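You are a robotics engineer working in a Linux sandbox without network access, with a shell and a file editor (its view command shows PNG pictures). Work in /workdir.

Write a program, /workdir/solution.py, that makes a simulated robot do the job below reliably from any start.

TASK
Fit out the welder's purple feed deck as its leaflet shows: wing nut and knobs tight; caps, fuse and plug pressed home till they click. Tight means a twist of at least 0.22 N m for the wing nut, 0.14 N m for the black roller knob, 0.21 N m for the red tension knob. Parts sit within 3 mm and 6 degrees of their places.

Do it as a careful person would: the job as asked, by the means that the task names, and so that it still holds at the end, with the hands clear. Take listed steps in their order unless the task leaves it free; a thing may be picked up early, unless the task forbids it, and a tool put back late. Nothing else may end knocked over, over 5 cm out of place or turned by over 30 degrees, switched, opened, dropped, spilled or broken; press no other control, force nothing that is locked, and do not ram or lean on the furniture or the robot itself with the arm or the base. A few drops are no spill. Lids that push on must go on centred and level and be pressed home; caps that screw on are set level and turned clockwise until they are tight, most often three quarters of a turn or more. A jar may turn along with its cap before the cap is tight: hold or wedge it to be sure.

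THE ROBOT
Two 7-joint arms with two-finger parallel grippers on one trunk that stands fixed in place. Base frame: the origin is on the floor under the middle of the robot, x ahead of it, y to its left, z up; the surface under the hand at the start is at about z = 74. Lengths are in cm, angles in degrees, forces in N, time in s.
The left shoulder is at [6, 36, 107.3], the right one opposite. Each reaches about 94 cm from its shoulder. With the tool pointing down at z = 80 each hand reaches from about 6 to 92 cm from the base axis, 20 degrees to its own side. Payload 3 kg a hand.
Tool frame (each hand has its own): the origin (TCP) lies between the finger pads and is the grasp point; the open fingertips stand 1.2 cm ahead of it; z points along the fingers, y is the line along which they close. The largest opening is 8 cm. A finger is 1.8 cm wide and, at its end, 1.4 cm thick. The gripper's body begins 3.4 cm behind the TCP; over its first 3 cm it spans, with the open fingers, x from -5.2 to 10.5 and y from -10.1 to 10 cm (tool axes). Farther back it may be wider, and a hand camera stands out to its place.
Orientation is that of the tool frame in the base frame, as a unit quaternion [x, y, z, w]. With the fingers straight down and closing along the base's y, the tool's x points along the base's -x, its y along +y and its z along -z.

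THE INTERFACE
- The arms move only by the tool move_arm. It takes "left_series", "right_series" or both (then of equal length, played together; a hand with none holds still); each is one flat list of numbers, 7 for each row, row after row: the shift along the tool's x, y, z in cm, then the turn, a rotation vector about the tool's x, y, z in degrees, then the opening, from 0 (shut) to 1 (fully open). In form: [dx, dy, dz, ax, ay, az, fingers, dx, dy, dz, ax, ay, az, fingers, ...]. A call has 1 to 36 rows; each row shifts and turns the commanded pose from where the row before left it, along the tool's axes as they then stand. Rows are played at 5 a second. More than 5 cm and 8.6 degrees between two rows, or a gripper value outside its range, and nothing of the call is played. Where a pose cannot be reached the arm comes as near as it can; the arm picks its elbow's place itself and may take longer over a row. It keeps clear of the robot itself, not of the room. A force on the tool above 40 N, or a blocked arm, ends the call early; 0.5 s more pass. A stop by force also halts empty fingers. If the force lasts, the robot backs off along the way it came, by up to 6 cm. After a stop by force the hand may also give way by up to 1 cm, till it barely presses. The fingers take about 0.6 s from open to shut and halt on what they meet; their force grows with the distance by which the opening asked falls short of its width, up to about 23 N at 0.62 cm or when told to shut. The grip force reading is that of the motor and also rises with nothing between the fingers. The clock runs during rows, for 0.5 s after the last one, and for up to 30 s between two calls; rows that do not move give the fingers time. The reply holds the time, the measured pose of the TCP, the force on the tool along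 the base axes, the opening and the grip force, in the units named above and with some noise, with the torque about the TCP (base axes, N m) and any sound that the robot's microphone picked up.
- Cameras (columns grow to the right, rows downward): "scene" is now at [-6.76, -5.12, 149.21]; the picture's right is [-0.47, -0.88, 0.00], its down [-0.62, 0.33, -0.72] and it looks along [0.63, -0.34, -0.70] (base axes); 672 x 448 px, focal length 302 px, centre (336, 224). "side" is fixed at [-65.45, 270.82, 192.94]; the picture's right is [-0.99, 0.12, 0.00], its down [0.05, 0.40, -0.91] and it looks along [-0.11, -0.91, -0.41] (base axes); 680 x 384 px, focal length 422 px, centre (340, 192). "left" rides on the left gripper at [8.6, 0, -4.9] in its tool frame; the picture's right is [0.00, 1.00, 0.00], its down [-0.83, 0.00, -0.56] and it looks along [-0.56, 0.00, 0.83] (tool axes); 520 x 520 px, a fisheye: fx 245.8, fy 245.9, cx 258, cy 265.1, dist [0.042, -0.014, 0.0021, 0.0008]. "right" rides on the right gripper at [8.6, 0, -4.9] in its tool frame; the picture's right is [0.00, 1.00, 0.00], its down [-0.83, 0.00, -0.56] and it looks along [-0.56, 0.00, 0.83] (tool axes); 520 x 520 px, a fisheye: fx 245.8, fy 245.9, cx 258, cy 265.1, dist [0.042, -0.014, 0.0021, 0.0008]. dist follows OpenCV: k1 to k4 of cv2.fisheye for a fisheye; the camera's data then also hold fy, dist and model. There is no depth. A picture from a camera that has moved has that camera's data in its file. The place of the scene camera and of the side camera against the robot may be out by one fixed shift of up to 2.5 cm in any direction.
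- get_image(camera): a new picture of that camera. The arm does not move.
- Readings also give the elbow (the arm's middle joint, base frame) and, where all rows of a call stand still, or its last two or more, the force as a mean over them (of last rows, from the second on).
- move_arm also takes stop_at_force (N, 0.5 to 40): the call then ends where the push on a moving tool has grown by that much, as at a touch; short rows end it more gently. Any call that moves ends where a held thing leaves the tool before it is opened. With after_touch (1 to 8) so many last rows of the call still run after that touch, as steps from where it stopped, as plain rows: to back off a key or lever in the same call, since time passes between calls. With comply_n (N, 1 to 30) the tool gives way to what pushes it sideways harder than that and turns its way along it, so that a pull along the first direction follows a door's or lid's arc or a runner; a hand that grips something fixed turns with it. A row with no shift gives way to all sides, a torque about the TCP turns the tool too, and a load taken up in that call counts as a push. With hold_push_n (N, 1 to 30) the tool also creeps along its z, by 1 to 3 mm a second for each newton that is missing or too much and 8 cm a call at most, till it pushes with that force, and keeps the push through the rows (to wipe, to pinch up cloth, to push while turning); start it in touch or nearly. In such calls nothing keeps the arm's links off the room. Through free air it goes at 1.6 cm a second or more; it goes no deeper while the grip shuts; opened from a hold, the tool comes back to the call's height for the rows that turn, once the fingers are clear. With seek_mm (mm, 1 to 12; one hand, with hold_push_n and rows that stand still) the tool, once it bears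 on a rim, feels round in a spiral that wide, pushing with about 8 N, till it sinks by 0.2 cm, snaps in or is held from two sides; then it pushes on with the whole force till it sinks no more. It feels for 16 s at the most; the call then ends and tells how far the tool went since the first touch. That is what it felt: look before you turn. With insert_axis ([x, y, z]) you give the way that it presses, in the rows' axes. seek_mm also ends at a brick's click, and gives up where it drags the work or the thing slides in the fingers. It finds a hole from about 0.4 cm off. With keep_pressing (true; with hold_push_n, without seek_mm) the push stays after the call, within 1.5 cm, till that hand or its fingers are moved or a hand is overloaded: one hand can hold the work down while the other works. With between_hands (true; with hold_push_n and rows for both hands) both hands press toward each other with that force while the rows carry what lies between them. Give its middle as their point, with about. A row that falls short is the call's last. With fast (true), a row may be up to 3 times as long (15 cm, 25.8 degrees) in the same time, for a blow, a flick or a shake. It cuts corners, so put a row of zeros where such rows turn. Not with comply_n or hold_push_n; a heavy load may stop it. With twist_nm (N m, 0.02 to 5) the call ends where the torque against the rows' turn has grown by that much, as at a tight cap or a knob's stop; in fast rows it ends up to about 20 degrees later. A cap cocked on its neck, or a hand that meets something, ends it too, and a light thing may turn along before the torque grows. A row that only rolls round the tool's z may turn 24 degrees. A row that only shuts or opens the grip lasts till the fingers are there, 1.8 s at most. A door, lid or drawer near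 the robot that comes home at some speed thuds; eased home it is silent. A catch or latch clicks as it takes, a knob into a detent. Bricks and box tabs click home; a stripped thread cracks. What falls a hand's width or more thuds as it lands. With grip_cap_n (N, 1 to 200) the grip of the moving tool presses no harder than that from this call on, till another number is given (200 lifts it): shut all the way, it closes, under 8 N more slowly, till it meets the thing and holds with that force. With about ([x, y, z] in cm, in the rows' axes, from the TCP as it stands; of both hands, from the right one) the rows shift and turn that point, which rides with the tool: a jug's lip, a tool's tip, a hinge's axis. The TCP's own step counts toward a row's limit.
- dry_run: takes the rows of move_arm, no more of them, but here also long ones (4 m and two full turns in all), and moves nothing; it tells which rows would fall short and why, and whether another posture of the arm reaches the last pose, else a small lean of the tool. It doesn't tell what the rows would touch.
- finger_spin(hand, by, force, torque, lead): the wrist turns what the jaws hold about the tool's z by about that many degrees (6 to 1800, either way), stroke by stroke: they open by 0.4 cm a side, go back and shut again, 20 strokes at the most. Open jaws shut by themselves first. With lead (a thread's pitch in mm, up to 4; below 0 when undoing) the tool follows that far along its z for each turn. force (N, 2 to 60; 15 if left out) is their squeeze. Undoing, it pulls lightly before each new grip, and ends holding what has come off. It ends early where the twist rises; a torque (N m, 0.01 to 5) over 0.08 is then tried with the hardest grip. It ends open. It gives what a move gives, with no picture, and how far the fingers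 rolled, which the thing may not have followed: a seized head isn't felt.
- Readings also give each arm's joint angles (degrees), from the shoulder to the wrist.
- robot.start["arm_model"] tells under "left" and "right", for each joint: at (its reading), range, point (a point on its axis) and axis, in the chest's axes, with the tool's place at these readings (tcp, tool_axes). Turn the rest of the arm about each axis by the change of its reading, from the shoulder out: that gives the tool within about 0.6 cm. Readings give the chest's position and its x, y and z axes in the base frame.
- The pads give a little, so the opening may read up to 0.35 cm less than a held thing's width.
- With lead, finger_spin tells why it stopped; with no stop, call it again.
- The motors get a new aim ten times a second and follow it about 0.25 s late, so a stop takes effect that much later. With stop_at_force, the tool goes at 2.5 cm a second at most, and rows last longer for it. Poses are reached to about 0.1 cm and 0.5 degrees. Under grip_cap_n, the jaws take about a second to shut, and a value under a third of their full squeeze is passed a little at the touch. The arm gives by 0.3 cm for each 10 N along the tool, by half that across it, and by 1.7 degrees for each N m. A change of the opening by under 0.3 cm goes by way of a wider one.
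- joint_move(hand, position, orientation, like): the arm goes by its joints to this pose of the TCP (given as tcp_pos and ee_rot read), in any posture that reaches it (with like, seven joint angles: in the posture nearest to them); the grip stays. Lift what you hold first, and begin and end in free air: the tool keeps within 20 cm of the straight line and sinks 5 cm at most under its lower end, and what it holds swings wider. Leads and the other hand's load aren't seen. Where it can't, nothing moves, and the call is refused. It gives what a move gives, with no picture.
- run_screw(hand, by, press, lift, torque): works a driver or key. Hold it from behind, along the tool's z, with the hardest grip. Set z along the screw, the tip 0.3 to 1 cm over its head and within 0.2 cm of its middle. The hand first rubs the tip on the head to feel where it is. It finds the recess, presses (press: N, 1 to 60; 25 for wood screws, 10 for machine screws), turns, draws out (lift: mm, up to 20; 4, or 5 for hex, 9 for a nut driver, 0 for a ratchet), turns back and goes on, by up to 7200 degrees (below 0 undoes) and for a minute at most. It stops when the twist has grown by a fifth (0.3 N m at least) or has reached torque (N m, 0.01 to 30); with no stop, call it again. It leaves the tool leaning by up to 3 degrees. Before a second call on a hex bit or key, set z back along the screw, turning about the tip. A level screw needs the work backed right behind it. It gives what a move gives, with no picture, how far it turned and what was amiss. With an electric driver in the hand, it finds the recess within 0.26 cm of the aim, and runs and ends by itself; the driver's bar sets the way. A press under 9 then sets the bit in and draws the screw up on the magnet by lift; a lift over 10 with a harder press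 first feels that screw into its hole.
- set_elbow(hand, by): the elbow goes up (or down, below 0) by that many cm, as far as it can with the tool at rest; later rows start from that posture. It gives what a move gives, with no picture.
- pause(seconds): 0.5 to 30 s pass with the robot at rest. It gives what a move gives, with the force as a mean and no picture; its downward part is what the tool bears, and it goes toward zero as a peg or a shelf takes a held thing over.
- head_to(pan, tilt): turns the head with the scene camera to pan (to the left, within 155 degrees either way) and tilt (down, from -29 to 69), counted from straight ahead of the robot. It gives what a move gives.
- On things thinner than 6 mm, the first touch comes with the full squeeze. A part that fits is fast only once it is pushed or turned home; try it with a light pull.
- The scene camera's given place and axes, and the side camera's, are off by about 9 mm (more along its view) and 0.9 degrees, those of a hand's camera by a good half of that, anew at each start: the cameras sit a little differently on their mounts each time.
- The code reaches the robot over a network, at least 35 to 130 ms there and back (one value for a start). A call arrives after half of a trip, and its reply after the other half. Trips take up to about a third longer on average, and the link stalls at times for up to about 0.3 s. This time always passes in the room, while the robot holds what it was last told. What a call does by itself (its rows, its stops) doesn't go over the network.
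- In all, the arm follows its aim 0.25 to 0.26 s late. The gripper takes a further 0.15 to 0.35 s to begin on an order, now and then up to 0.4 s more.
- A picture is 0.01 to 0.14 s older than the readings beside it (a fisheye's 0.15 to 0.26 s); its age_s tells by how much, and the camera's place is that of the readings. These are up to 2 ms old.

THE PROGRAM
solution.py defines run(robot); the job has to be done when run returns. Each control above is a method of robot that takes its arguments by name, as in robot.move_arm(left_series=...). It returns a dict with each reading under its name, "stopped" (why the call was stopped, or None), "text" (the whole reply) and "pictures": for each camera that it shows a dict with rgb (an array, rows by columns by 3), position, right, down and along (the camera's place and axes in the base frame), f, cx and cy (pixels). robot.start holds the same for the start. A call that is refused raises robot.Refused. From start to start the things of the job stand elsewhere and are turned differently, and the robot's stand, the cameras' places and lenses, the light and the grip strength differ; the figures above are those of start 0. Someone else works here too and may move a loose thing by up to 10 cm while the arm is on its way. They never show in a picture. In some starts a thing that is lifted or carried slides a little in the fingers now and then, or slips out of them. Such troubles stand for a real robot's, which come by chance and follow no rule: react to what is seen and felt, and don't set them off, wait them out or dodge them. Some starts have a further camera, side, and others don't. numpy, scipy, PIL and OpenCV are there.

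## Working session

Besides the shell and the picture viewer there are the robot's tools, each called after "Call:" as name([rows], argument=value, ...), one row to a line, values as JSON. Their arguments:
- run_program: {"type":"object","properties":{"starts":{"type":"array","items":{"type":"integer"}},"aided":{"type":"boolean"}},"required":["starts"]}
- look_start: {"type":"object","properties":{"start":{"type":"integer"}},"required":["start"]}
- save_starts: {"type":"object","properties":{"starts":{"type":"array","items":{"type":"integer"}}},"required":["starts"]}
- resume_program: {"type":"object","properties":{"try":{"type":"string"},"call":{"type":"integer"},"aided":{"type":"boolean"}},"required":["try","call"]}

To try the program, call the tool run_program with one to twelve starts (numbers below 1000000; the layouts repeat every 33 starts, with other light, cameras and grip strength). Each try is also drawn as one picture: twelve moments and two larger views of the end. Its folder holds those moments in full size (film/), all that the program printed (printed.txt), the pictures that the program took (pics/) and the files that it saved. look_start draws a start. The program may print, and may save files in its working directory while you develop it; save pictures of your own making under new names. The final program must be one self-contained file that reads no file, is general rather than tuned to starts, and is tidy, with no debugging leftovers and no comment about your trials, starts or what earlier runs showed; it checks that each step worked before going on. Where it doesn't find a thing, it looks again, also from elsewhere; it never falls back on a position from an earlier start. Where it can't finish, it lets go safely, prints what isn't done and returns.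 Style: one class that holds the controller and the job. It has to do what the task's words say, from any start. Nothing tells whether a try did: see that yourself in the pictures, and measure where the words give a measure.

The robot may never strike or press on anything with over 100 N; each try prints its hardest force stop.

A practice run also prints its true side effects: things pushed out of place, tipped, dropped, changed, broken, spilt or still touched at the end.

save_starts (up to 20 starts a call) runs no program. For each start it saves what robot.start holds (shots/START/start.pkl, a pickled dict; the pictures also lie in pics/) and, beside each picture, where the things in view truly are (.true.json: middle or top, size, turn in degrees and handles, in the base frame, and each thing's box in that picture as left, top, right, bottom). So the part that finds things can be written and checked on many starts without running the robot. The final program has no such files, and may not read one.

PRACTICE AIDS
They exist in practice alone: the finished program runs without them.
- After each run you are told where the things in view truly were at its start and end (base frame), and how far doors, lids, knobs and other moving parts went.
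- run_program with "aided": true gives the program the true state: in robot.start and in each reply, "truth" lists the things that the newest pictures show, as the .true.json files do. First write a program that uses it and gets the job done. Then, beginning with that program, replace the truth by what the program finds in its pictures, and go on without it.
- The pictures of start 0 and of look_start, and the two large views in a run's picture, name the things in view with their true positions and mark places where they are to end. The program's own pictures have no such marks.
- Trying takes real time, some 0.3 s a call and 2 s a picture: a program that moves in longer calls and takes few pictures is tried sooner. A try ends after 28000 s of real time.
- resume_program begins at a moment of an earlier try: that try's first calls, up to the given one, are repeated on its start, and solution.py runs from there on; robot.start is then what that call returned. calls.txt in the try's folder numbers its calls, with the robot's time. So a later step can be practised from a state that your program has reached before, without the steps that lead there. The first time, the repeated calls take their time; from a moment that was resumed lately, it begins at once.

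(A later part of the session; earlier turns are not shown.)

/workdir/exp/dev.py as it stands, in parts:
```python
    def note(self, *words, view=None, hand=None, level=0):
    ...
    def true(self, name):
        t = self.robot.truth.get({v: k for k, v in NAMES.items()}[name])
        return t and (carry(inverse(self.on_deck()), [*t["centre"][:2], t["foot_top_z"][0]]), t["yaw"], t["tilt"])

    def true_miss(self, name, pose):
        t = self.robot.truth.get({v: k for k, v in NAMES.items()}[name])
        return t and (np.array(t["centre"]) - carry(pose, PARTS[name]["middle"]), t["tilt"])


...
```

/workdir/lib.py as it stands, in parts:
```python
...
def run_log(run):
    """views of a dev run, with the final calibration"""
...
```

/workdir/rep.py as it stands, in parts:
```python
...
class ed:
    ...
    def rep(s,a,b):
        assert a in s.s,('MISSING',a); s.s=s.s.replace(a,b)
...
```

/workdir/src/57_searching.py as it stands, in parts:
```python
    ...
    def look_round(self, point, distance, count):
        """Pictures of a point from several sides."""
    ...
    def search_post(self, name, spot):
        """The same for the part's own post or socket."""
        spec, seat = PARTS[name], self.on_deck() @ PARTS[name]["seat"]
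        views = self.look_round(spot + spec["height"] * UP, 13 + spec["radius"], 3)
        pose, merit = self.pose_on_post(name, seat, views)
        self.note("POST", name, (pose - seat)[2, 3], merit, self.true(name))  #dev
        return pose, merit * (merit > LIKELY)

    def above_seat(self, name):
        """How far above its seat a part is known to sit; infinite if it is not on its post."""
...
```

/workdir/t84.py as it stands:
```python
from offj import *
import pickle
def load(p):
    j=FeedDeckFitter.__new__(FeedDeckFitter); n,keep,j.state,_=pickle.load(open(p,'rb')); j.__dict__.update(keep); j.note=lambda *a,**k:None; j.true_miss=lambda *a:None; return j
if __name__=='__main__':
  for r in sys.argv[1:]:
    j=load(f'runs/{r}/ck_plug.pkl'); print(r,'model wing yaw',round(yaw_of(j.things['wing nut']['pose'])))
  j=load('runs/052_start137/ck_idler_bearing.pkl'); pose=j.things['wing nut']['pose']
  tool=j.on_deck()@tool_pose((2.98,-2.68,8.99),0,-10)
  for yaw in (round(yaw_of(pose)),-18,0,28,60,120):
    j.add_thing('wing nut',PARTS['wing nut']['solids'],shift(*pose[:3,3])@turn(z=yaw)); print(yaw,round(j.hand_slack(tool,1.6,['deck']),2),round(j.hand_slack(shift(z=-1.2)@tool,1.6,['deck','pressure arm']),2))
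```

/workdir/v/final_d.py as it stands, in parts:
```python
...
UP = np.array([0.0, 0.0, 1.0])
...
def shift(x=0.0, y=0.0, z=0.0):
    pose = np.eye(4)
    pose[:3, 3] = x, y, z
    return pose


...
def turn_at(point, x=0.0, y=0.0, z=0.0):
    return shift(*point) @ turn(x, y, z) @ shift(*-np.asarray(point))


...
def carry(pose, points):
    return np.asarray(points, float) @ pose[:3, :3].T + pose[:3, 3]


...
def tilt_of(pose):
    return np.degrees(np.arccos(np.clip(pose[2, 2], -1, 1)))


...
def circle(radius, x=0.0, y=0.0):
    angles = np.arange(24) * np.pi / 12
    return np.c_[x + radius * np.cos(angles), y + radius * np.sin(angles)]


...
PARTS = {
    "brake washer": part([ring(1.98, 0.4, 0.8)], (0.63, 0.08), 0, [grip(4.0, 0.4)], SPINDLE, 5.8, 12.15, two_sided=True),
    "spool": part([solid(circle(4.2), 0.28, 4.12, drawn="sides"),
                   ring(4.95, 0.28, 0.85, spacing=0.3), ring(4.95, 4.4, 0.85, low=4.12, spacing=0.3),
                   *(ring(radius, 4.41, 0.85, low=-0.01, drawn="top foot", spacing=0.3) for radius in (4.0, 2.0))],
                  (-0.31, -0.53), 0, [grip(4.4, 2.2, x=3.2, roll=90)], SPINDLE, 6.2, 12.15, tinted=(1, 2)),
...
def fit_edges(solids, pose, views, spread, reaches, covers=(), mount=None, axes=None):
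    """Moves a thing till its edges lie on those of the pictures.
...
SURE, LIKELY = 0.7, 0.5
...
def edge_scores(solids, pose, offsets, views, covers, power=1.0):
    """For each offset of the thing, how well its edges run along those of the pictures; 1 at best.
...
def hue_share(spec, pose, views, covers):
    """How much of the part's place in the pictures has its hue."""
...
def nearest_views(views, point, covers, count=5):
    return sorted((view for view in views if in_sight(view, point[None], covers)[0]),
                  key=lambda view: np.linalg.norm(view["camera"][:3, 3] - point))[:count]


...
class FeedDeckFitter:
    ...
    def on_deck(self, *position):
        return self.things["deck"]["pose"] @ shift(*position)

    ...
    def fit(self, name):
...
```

View /workdir/v/a.png

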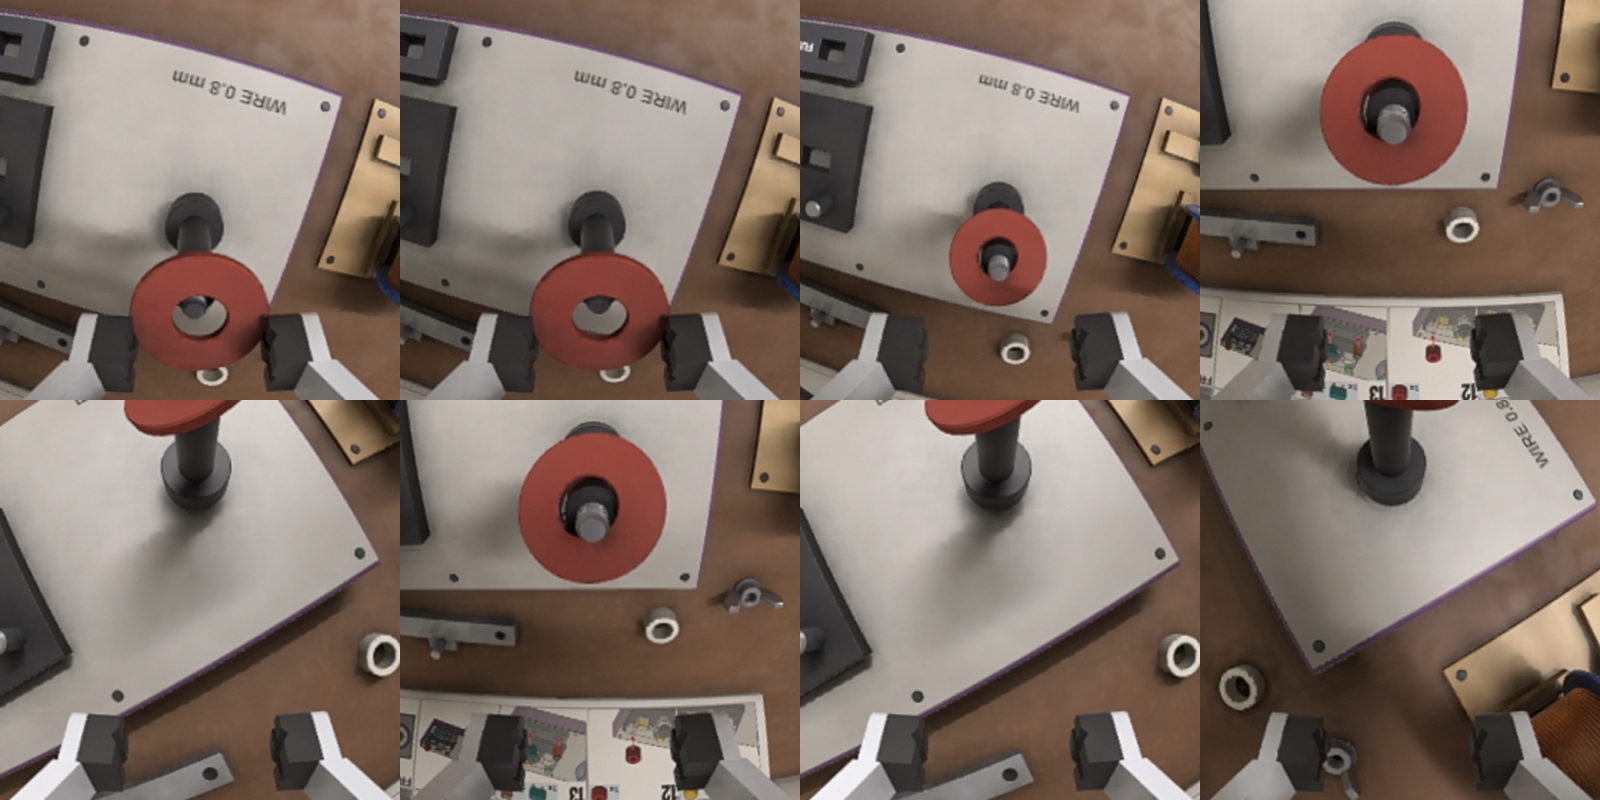

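```bash
cd /workdir; cp -r src src_v8; grep -n "^LIKELY\|^SURE\|LIKELY, \|SURE, .*=" src/*.py | head -3; grep -n "^def edge_scores" -A16 src/*.py | cut -d- -f3- | cut -c1-170; python3 - <<'E'
from rep import *
with ed('src/57_searching.py') as f:
    f.rep('''        return pose, merit * (merit > LIKELY)

''','''        if merit > LIKELY or spec["fixing"] != "loose" or spec["period"]:
            return pose, merit * (merit > LIKELY)
        if spec["travel"] > 3:
            views = self.look_round(spot + (spec["travel"] - 1) * UP, 14 + spec["radius"], 3)
        pose, merit = self.pose_cocked(name, seat, views)
        self.note("COCKED", name, (pose - seat)[:3, 3], tilt_of(pose), merit, self.true(name), self.true_miss(name, pose))  #dev
        return pose, merit if merit > SURE else LIKELY * (merit > LIKELY)

''')
s=open('src/57_searching.py').read()
s+='''
    def pose_cocked(self, name, seat, views):
        """The same for a round part that has stuck at a slant on its post."""
        spec, covers = PARTS[name], self.covers(seat[:3, 3], but=(name,))
        offsets = np.array(list(itertools.product((-0.15, 0, 0.15), (-0.15, 0, 0.15), np.arange(-0.4, 0.5, 0.2))))
        options = []
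        for height, axis, slant in itertools.product(np.arange(spec["travel"], 0, -1.0), circle(1.0)[::3], (8, 18)):
            pose = shift(z=height) @ turn_at(carry(seat, spec["middle"]), *slant * axis, 0) @ seat
            scores = edge_scores(spec["solids"], pose, offsets, views, covers)
            options.append((scores.max(), shift(*offsets[scores.argmax()]) @ pose))
        pose, share = max((fit_edges(spec["solids"], pose, views, [0.1, 0.1, 0.1, 5, 5, 0], (5, 3, 2, 1.5), covers,
                                     axes=shift(*carry(pose, spec["middle"])))
                           for _, pose in sorted(options, key=lambda option: -option[0])[:3]), key=lambda fit: fit[1])
        return pose, share * min(1.0, hue_share(spec, pose, views, covers) / 0.55)
'''
open('src/57_searching.py','w').write(s)
E
cat > t96.py <<'E'
from t84 import *
import time
# false alarms: pictures of bare posts from earlier searches and inspections
t0=time.time()
for run in ('052_start137','052_start139','041_start130','040_start118'):
    V,L=run_log(run); j=load(f'runs/{run}/ck_surveyed.pkl'); S=[v for v in V if v['held'] is None and 'spool' not in v['things']]
    for name,ck in (('brake washer',None),('spool',None),('spool washer','spool'),('collar','spool_washer'),('idler bearing','pressure_arm')):
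        if ck:
            j=load(f'runs/{run}/ck_{ck}.pkl'); S=[v for v in V if v['time']<=j.state['time']+.5 and v['held'] is None][-1:]*2
        seat=j.on_deck()@PARTS[name]['seat']; views=S if ck else nearest_views(S,seat[:3,3]+4*UP,(),3)
        t=time.time(); p,m=j.pose_cocked(name,seat,views); print(name,round(m,2),round(time.time()-t,1),end=' | ')
    print()
E
python3 t96.py
```

```text
src/45_finding.py:6:SURE, LIKELY = 0.7, 0.5
src/45_finding.py:91:def edge_scores(solids, pose, offsets, views, covers, power=1.0):
    """For each offset of the thing, how well its edges run along those of the pictures; 1 at best.
    A power under 1 also rewards their number."""
    total, count = np.zeros(len(offsets)), 10
    for view in views:
        _, pixels, along = drawn_edges(view, solids, pose, covers)
        if len(pixels):
            middle = carry(pose, solids[0]["middle"])
            moves = np.subtract(*(project(view["lens"], view["camera"], point) for point in (middle + offsets, middle)))
            xx, xy, yy = np.moveaxis(sample(grain(view), pixels + moves[:, None]), -1, 0)
            lengthwise = xx * along[:, 0] ** 2 + 2 * xy * along[:, 0] * along[:, 1] + yy * along[:, 1] ** 2
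            lengthwise, across = np.sqrt(np.abs([lengthwise, xx + yy - lengthwise]))
            total += ((across - lengthwise) / (across + lengthwise + 0.3)).sum(1)
            count += len(pixels)
    return total / count ** power


brake washer 0.0 1.1 | spool 0.0 2.6 | spool washer 0.22 0.5 | collar 0.42 0.4 | idler bearing 0.22 0.7 | 
brake washer 0.0 1.8 | spool 0.0 2.9 | spool washer 0.08 0.5 | collar 0.47 0.5 | idler bearing 0.39 0.8 | 
brake washer 0.0 0.7 | spool 0.0 2.4 | spool washer 0.17 0.7 | collar 0.33 0.7 | idler bearing 0.31 0.8 | 
brake washer 0.0 1.8 | spool 0.0 2.5 | spool washer 0.08 0.3 | collar 0.4 0.3 | idler bearing 0.15 0.7 | 
```

Call:
save_starts(starts=[183])

```text
shots/183: start.pkl, pics/000_scene.true.json, pics/000_right.true.json, pics/000_left.true.json, pics/000_side.true.json
```

```bash
cd /workdir; cmp solution.py v/final_d.py && echo same; ls exp src; cat exp/r12.py; cat build.sh final.sh; cat src/57_searching.py
```

```text
same
exp:
aid.py
closeups.py
dev.py
dev_a.py
dev_b.py
drop.py
flat.py
m1.py
m2.py
nospy.py
quiet.py
r0.py
r1.py
r10.py
r11.py
r12.py
r2.py
r3.py
r4.py
r5.py
r6.py
r7.py
r8.py
r9.py
spy.py
survey.py
world.py

src:
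10_geometry.py
20_robot.py
30_shapes.py
40_vision.py
45_finding.py
49_class.py
50_motion.py
55_looking.py
57_searching.py
60_handling.py
65_fitting.py
70_mounting.py
80_job.py


def run(robot):
    import pickle, traceback
    first = pickle.load(open("/workdir/shots/151/start.pkl", "rb"))
    for k in ("arm_model", "chest position", "chest axes"): robot.start.setdefault(k, first[k])
    old = pickle.load(open("/workdir/runs/040_start118/ck_brake_washer.pkl", "rb"))[1]["things"]
    j = FeedDeckFitter(Spy(robot))
    j.move_by("left", 14 * UP, step=3)
    j.find_parts(j.survey())
    print("spool", j.things.get("spool", {}).get("pose", np.eye(4))[:3, 3])
    j.add_thing("cradle", CRADLE, old["cradle"]["pose"])
    for k in j.vague():
        if np.hypot(*((j.things[k]["low"] + j.things[k]["high"]) / 2 - old["cradle"]["pose"][:3, 3])[:2]) < 9: del j.things[k]
    j.add_thing("wing nut", PARTS["wing nut"]["solids"], old["wing nut"]["pose"])
    j.add_thing("collar", PARTS["collar"]["solids"], old["collar"]["pose"])
    j.add_thing("brake washer", PARTS["brake washer"]["solids"], j.on_deck() @ PARTS["brake washer"]["seat"]); j.mounted = ["brake washer"]
    if "spool" in j.things: j.lose("spool")
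    j.checkpoint("begin")
    try:
        j.persist(j.fit, "spool", attempts=3); print("spool done")
    except Exception: traceback.print_exc()
    for name, skew in (("outlet guide", 40), ("outlet guide", 30), ("plug", 40)):
        try:
            j.free_hands()
            if name not in j.things: j.search(name)
            g = next(g for g in j.grasp_options(name, (15, (30, 15), (0.5, -0.5), (skew, -skew), (30, -30))) if j.can_take("right", g))
            j.take(dict(g, hand="right")); print(name, "held", j.width("right"), g["width"])
            j.set_down("right")
        except Exception as e: print(name, repr(e))
#!/bin/bash
# usage: build.sh [extra files...]
cd /workdir; cat src/[1-8]*.py "$@" > solution.py; python3 -m py_compile solution.py
#!/bin/bash
# final.sh [out]: the tidy program without development aids
cd /workdir; out=${1:-solution.py}
cat src/[1-8]*.py | grep -v '#dev$' | sed -E 's/^    (.*)  #dedent$/\1/; s/ as refusal:  #refused/:/' > $out
cat >> $out <<'EOT'


def run(robot):
    FeedDeckFitter(robot).run()
EOT
python3 -m py_compile $out

    # ---- Finding the parts ----

    def chart(self, views, centre, length, width):
        """A chart of the table round a point, with the level tops of the deck, the cradle and the fitted spool."""
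        floors = [(DECK[index], self.on_deck()) for index in (0, 2, 3)]
        if "cradle" in self.things:
            floors += [(piece, self.things["cradle"]["pose"]) for piece in CRADLE[:2]]
        if "spool" in self.mounted:
            floors.append((PARTS["spool"]["solids"][2], self.on_deck() @ PARTS["spool"]["seat"]))
        centre = shift(*centre[:2], TABLE) @ turn(z=yaw_of(self.on_deck()))
        return make_chart(views, centre, length, width, floors, self.covers(centre[:3, 3], reach=length))

    def is_taken(self, spec, pose):
        """Whether a thing at this pose would be inside a known one, or off the table."""
        points = np.vstack([inner_points(spec["solids"][0], pose), carry(pose, [piece["middle"] for piece in spec["solids"]])])
        return self.slack(np.c_[points, np.zeros(len(points))], ["cradle", *self.vague()]) < -0.25 \
            or (inverse(self.on_deck()) @ pose)[0, 3] < TABLE_FRONT

    def sightings(self, chart, spec, places, wary=False, leaning=False):
        """Yields, for each place on the chart, the pose that a thing has if it is there, with its merit and a rank."""
        for score, poses in sorted(places, key=lambda place: -place[0]):
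            if all(self.is_taken(spec, pose) for pose in poses):
                continue
            middle = carry(poses[0], spec["middle"])
            covers = self.covers(middle)
            views = nearest_views([layer["view"] for layer in chart["layers"]], middle, covers)
            if leaning:
                pose, share = locate_leaning(spec, poses[0], views, covers)
            else:
                pose, share = locate(spec["solids"], poses, 1.6 if spec["radius"] > 4 else 0.8, views, covers)
            merit = share * min(1.0, hue_share(spec, pose, views, covers) / 0.55) * min(1.0, len(views) / 2)
            merit *= (not self.is_taken(spec, pose)) * (agreement(spec, pose, views, covers) if wary else 1.0)
            edges = sum(len(drawn_edges(view, spec["solids"], pose, covers)[0]) for view in views)
            self.note("   sight", (inverse(self.on_deck()) @ pose)[:3, 3], round(tilt_of(pose)), share, merit, score, edges, level=1)  #dev
            yield {"pose": pose, "merit": merit, "score": score, "rank": merit + 0.25 * score + 0.2 * np.log(edges + 1)}

    def sight(self, chart, spec, rests, count=16):
        """The pose on the chart that a thing most likely has, and its merit."""
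        best = None, 0.0
        places = [place for rest in rests for place in likely_places(chart, spec, rest)]
        for sighting in itertools.islice(self.sightings(chart, spec, places), count):
            if sighting["merit"] > best[1]:
                best = sighting["pose"], sighting["merit"]
            if best[1] > SURE:
                break
        return best

    def sight_spool(self, chart):
        """The same for the spool, in any pose."""
        spec, best = PARTS["spool"], (None, 0.0)
        heights = (2.5, 5.5, 9.0)
        blue = ndimage.gaussian_filter([np.nan_to_num(known_mean(chart_slice(chart, height, spec["hue"]), 0)) for height in heights],
                                       (0, 3 / CELL, 3 / CELL))
        peaks = np.argwhere((blue == ndimage.maximum_filter(blue, (5, 25, 25))) & (blue > 0.03))
        for level, row, column in sorted(peaks, key=lambda peak: -blue[tuple(peak)])[:3]:
            middle = np.maximum(chart["points"][row, column] + 2.5 * UP, [-np.inf, -np.inf, TABLE + heights[level]])
            for _ in range(2):
                covers = self.covers(middle, but=[name for name in PARTS if name not in self.mounted])
                views = nearest_views([layer["view"] for layer in chart["layers"]], middle, (), 4)
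                if len(views) < 2:
                    break
                pose, share = locate_spool(middle, views, covers)
                merit = share * min(1.0, hue_share(spec, pose, views, covers) / 0.35)
                self.note("   spool", blue[level, row, column], middle - carry(pose, spec["middle"]), round(tilt_of(pose)), share, merit, level=1)  #dev
                if merit > SURE:
                    return pose, merit
                best, middle = max(best, (pose, merit), key=lambda sighting: sighting[1]), carry(pose, spec["middle"])
        return best

    def note_part(self, name, pose):
        """Notes where a part rests, in place of the clutter for which it may have been taken.
        Of the spool's two faces, the one toward the robot is to go up."""
        middle = carry(pose, PARTS[name]["middle"])
        for other in self.vague():
            low, high = self.things[other]["low"], self.things[other]["high"]
            if other != "unseen" and np.hypot(*((low + high) / 2 - middle)[:2]) < PARTS[name]["radius"] + 1:
                del self.things[other]
        if name == "spool" and pose[0, 2] > 0.1:
            pose = pose @ shift(z=PARTS[name]["height"]) @ turn(y=180)
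        self.add_thing(name, PARTS[name]["solids"], pose)

    def find_cradle(self, views):
        """Places the cradle in which the spool stands."""
        middle = carry(self.things["spool"]["pose"], PARTS["spool"]["middle"])
        axis, covers = self.things["spool"]["pose"][:3, 2], self.covers(middle)
        poses = [shift(*middle[:2], TABLE) @ turn(z=np.degrees(np.arctan2(axis[1], axis[0])) + side + yaw) @ shift(-2.9, 0.4)
                 for side in (0, 180) for yaw in (-3, 0, 3)]
        pose, share = locate(CRADLE, poses, 1.4, nearest_views(views, middle + 5.5 * UP, covers, 8), covers)
        self.note("cradle", (inverse(self.on_deck()) @ pose)[:3, 3], yaw_of(pose) - yaw_of(self.on_deck()), share)  #dev
        if share > 0.4:
            self.add_thing("cradle", CRADLE, pose)

    def find_parts(self, views):
        """Places the parts that the pictures show, the plainest first, and notes all else as clutter."""
        chart = self.chart(views, self.on_deck(2, 5)[:3, 3], 80, 94)
        pose, merit = self.sight_spool(chart)
        self.note("FOUND", "spool", merit, pose is not None and self.true_miss("spool", pose))  #dev
        if merit > LIKELY:
            self.note_part("spool", pose)
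            self.find_cradle(views)
        missing = sorted((name for name in PARTS if name != "spool"),
                         key=lambda name: -PARTS[name]["radius"] - 9 * np.linalg.norm(PARTS[name]["hue"]))
        for least in (SURE, LIKELY):
            for name in list(missing):
                rest, heights = resting_poses(PARTS[name])[0], [0.0, CRADLE[1]["high"]][:1 + ("washer" in name)]
                pose, merit = self.sight(chart, PARTS[name], [shift(z=height) @ rest for height in heights])
                self.note("FOUND", name, merit, pose is not None and self.true_miss(name, pose))  #dev
                if merit > least or merit > LIKELY and np.linalg.norm(PARTS[name]["hue"]) > 0.3:
                    self.note_part(name, pose)
                    missing.remove(name)
                elif pose is not None:
                    self.last_seen[name] = carry(pose, PARTS[name]["middle"])
        pose, merit = self.sight(chart, HOLDER, [np.eye(4)], count=4)
        self.note("holder", merit, pose is not None and (inverse(self.on_deck()) @ pose)[:3, 3])  #dev
        if merit > LIKELY:
            self.add_thing("holder", HOLDER["solids"], pose)
        del self.things["unseen"]
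        chart = self.chart(views, self.on_deck(2, 5)[:3, 3], 80, 94)
        known = [(thing["solids"], thing["pose"]) for name, thing in self.things.items() if name != "table"]
        for number, block in enumerate(clutter(chart, known)):
            self.add_thing(f"clutter {number}", [block], chart["corner"])

    def look_round(self, point, distance, count):
        """Pictures of a point from several sides."""
        views = []
        for hand in sorted(HANDS, key=lambda hand: hand == ("left" if (inverse(self.on_deck()) @ [*point, 1])[1] < 20 else "right")):
            while len(views) < count:
                view = self.look_at(hand, point, distance, steep=65 if views else 85, unlike=views)
                if view is None:
                    break
                views.append(view)
        return views

    def search(self, name):
        """Looks for a part where it was last seen and then all over the table, in any pose.
        If it is nowhere to be made out for sure, the best guess has to do."""
        self.checkpoint("lost " + name + str(self.robot.count))  #dev
        last, guess = self.last_seen.get(name, self.on_deck(-12)[:3, 3]), (None, 0.35)
        steps = [(self.search_round, last, 0), (self.search_post, (self.on_deck() @ PARTS[name]["seat"])[:3, 3], -2),
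                 (self.search_plates, self.on_deck(-1.5, -7.5, 6)[:3, 3], 18),
                 *((self.search_round, self.on_deck(x, y)[:3, 3], 0) for x in (-22, 0, 18) for y in (-28, -8, 10, 28))]
        for step, spot, _ in sorted(steps, key=lambda step: np.hypot(*(step[1] - last)[:2]) + step[2]):
            guess = max(guess, step(name, spot), key=lambda sighting: sighting[1])
            self.laid.pop(name, None)
            if guess[1] > LIKELY:
                break
        if guess[0] is None:
            raise Failure(f"the {name} is not to be found")
        self.note_part(name, guess[0])

    def check_neighbours(self, name):
        """Looks whether the loose parts round a fallen one are still where they were, and seeks those that are not."""
        middle = carry(self.things[name]["pose"], PARTS[name]["middle"])
        for other in [other for other in PARTS if other in self.things and other not in (name, *self.mounted)]:
            spot = carry(self.things[other]["pose"], PARTS[other]["middle"])
            views = self.look_round(spot, 16, 2) if np.linalg.norm(spot - middle) < PARTS[name]["radius"] + 7 else []
            if views and self.refit(other, views) < 0.45:
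                self.lose(other)
                self.search(other)

    def best_sighting(self, name, views, place, size, everywhere=False):
        """The most likely pose of a part that lies anyhow within a square round the place; and its merit."""
        if name == "spool":
            return self.sight_spool(self.chart(views, place, size + 16, size + 16))
        spec, chart, laid = PARTS[name], self.chart(views, place, size, size), self.laid.get(name, np.zeros(3))
        places = [(score, [pose for pose in poses if pose[:3, 2] @ laid > -0.3])
                  for rest in resting_poses(spec) for score, poses in likely_places(chart, spec, rest, everywhere)]
        found = list(itertools.islice(self.sightings(chart, spec, places, wary=True), None if everywhere else 20))
        best = max(found, key=lambda sighting: sighting["rank"], default={"pose": None, "merit": 0.0})
        if best["merit"] < 0.62:
            plainest = sorted(found, key=lambda sighting: -sighting["merit"] - sighting["score"])[:3]
            least = max(0.35 + 0.25 * (size < 20), best["merit"] + 0.12)
            for sighting in self.sightings(chart, spec, [(0, [seen["pose"]]) for seen in plainest], wary=True, leaning=True):
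                if sighting["merit"] > max(least, best["merit"]):
                    best = sighting
        return best["pose"], best["merit"]

    def search_round(self, name, spot, first=(19, 44, False)):
        """Looks for a part within a hand's length of a spot, and more closely at what may be it.
        Returns its pose and that pose's merit."""
        spec, pose, merit = PARTS[name], None, 0.0
        place = self.chart([], spot, 0, 0)["points"][0, 0] + UP
        for distance, size, everywhere in (first, (13, 14, False), (13, 14, False)):
            views = self.look_round(place, distance + spec["radius"], 2 + (size < 20))
            if not views:
                return pose, merit
            pose, merit = self.best_sighting(name, views, place, size, everywhere)
            self.note("SEARCH", name, place - self.on_deck()[:3, 3], distance, merit, pose is not None and (round(tilt_of(pose)), self.true_miss(name, pose)), self.true(name))  #dev
            if merit < 0.25:
                break
            near, plain = np.linalg.norm(carry(pose, spec["middle"]) - place) < 3, tilt_of(pose) < 10 and merit > SURE
            if near and (size < 20 or plain) or everywhere and merit > LIKELY or name == "spool" and merit > SURE:
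                return pose, merit
            place = carry(pose, spec["middle"])
        return None, 0.0

    def search_plates(self, name, spot):
        """The same for the deck's black plates, against which a dark part shows by its edges alone."""
        return self.search_round(name, spot, first=(14, 14, True))

    def search_post(self, name, spot):
        """The same for the part's own post or socket."""
        spec, seat = PARTS[name], self.on_deck() @ PARTS[name]["seat"]
        views = self.look_round(spot + spec["height"] * UP, 13 + spec["radius"], 3)
        pose, merit = self.pose_on_post(name, seat, views)
        self.note("POST", name, (pose - seat)[2, 3], merit, self.true(name))  #dev
        if merit > LIKELY or spec["fixing"] != "loose" or spec["period"]:
            return pose, merit * (merit > LIKELY)
        if spec["travel"] > 3:
            views = self.look_round(spot + (spec["travel"] - 1) * UP, 14 + spec["radius"], 3)
        pose, merit = self.pose_cocked(name, seat, views)
        self.note("COCKED", name, (pose - seat)[:3, 3], tilt_of(pose), merit, self.true(name), self.true_miss(name, pose))  #dev
        return pose, merit if merit > SURE else LIKELY * (merit > LIKELY)

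    def above_seat(self, name):
        """How far above its seat a part is known to sit; infinite if it is not on its post."""
        seat = self.on_deck() @ PARTS[name]["seat"]
        off = carry(self.things[name]["pose"], PARTS[name]["middle"]) - carry(seat, PARTS[name]["middle"])
        return off[2] if np.hypot(*off[:2]) < 0.3 and off[2] > -0.2 else np.inf

    def pose_on_post(self, name, seat, views):
        """The pose, on or over its seat, in which the pictures show a part; and how well it fits there."""
        spec, covers = PARTS[name], self.covers(seat[:3, 3], but=(name,))
        yaws = np.arange(0, spec["period"] or 1, 10) if spec["fixing"] == "screw" else [0]
        options = [(shift(z=height) @ seat @ turn(z=yaw)) for height in np.arange(0, spec["travel"] + 0.5, 0.1) for yaw in yaws]
        pose = max(options, key=lambda pose: edge_scores(spec["solids"], pose, np.zeros((1, 3)), views, covers)[0])
        pose, share = fit_edges(spec["solids"], pose, views, [0.04, 0.04, 0.04, 0, 0, 3], (3, 2, 1.5), covers)
        return pose, share * min(1.0, hue_share(spec, pose, views, covers) / 0.55)

    def pose_cocked(self, name, seat, views):
        """The same for a round part that has stuck at a slant on its post."""
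        spec, covers = PARTS[name], self.covers(seat[:3, 3], but=(name,))
        offsets = np.array(list(itertools.product((-0.15, 0, 0.15), (-0.15, 0, 0.15), np.arange(-0.4, 0.5, 0.2))))
        options = []
        for height, axis, slant in itertools.product(np.arange(spec["travel"], 0, -1.0), circle(1.0)[::3], (8, 18)):
            pose = shift(z=height) @ turn_at(carry(seat, spec["middle"]), *slant * axis, 0) @ seat
            scores = edge_scores(spec["solids"], pose, offsets, views, covers)
            options.append((scores.max(), shift(*offsets[scores.argmax()]) @ pose))
        pose, share = max((fit_edges(spec["solids"], pose, views, [0.1, 0.1, 0.1, 5, 5, 0], (5, 3, 2, 1.5), covers,
                                     axes=shift(*carry(pose, spec["middle"])))
                           for _, pose in sorted(options, key=lambda option: -option[0])[:3]), key=lambda fit: fit[1])
        return pose, share * min(1.0, hue_share(spec, pose, views, covers) / 0.55)
```

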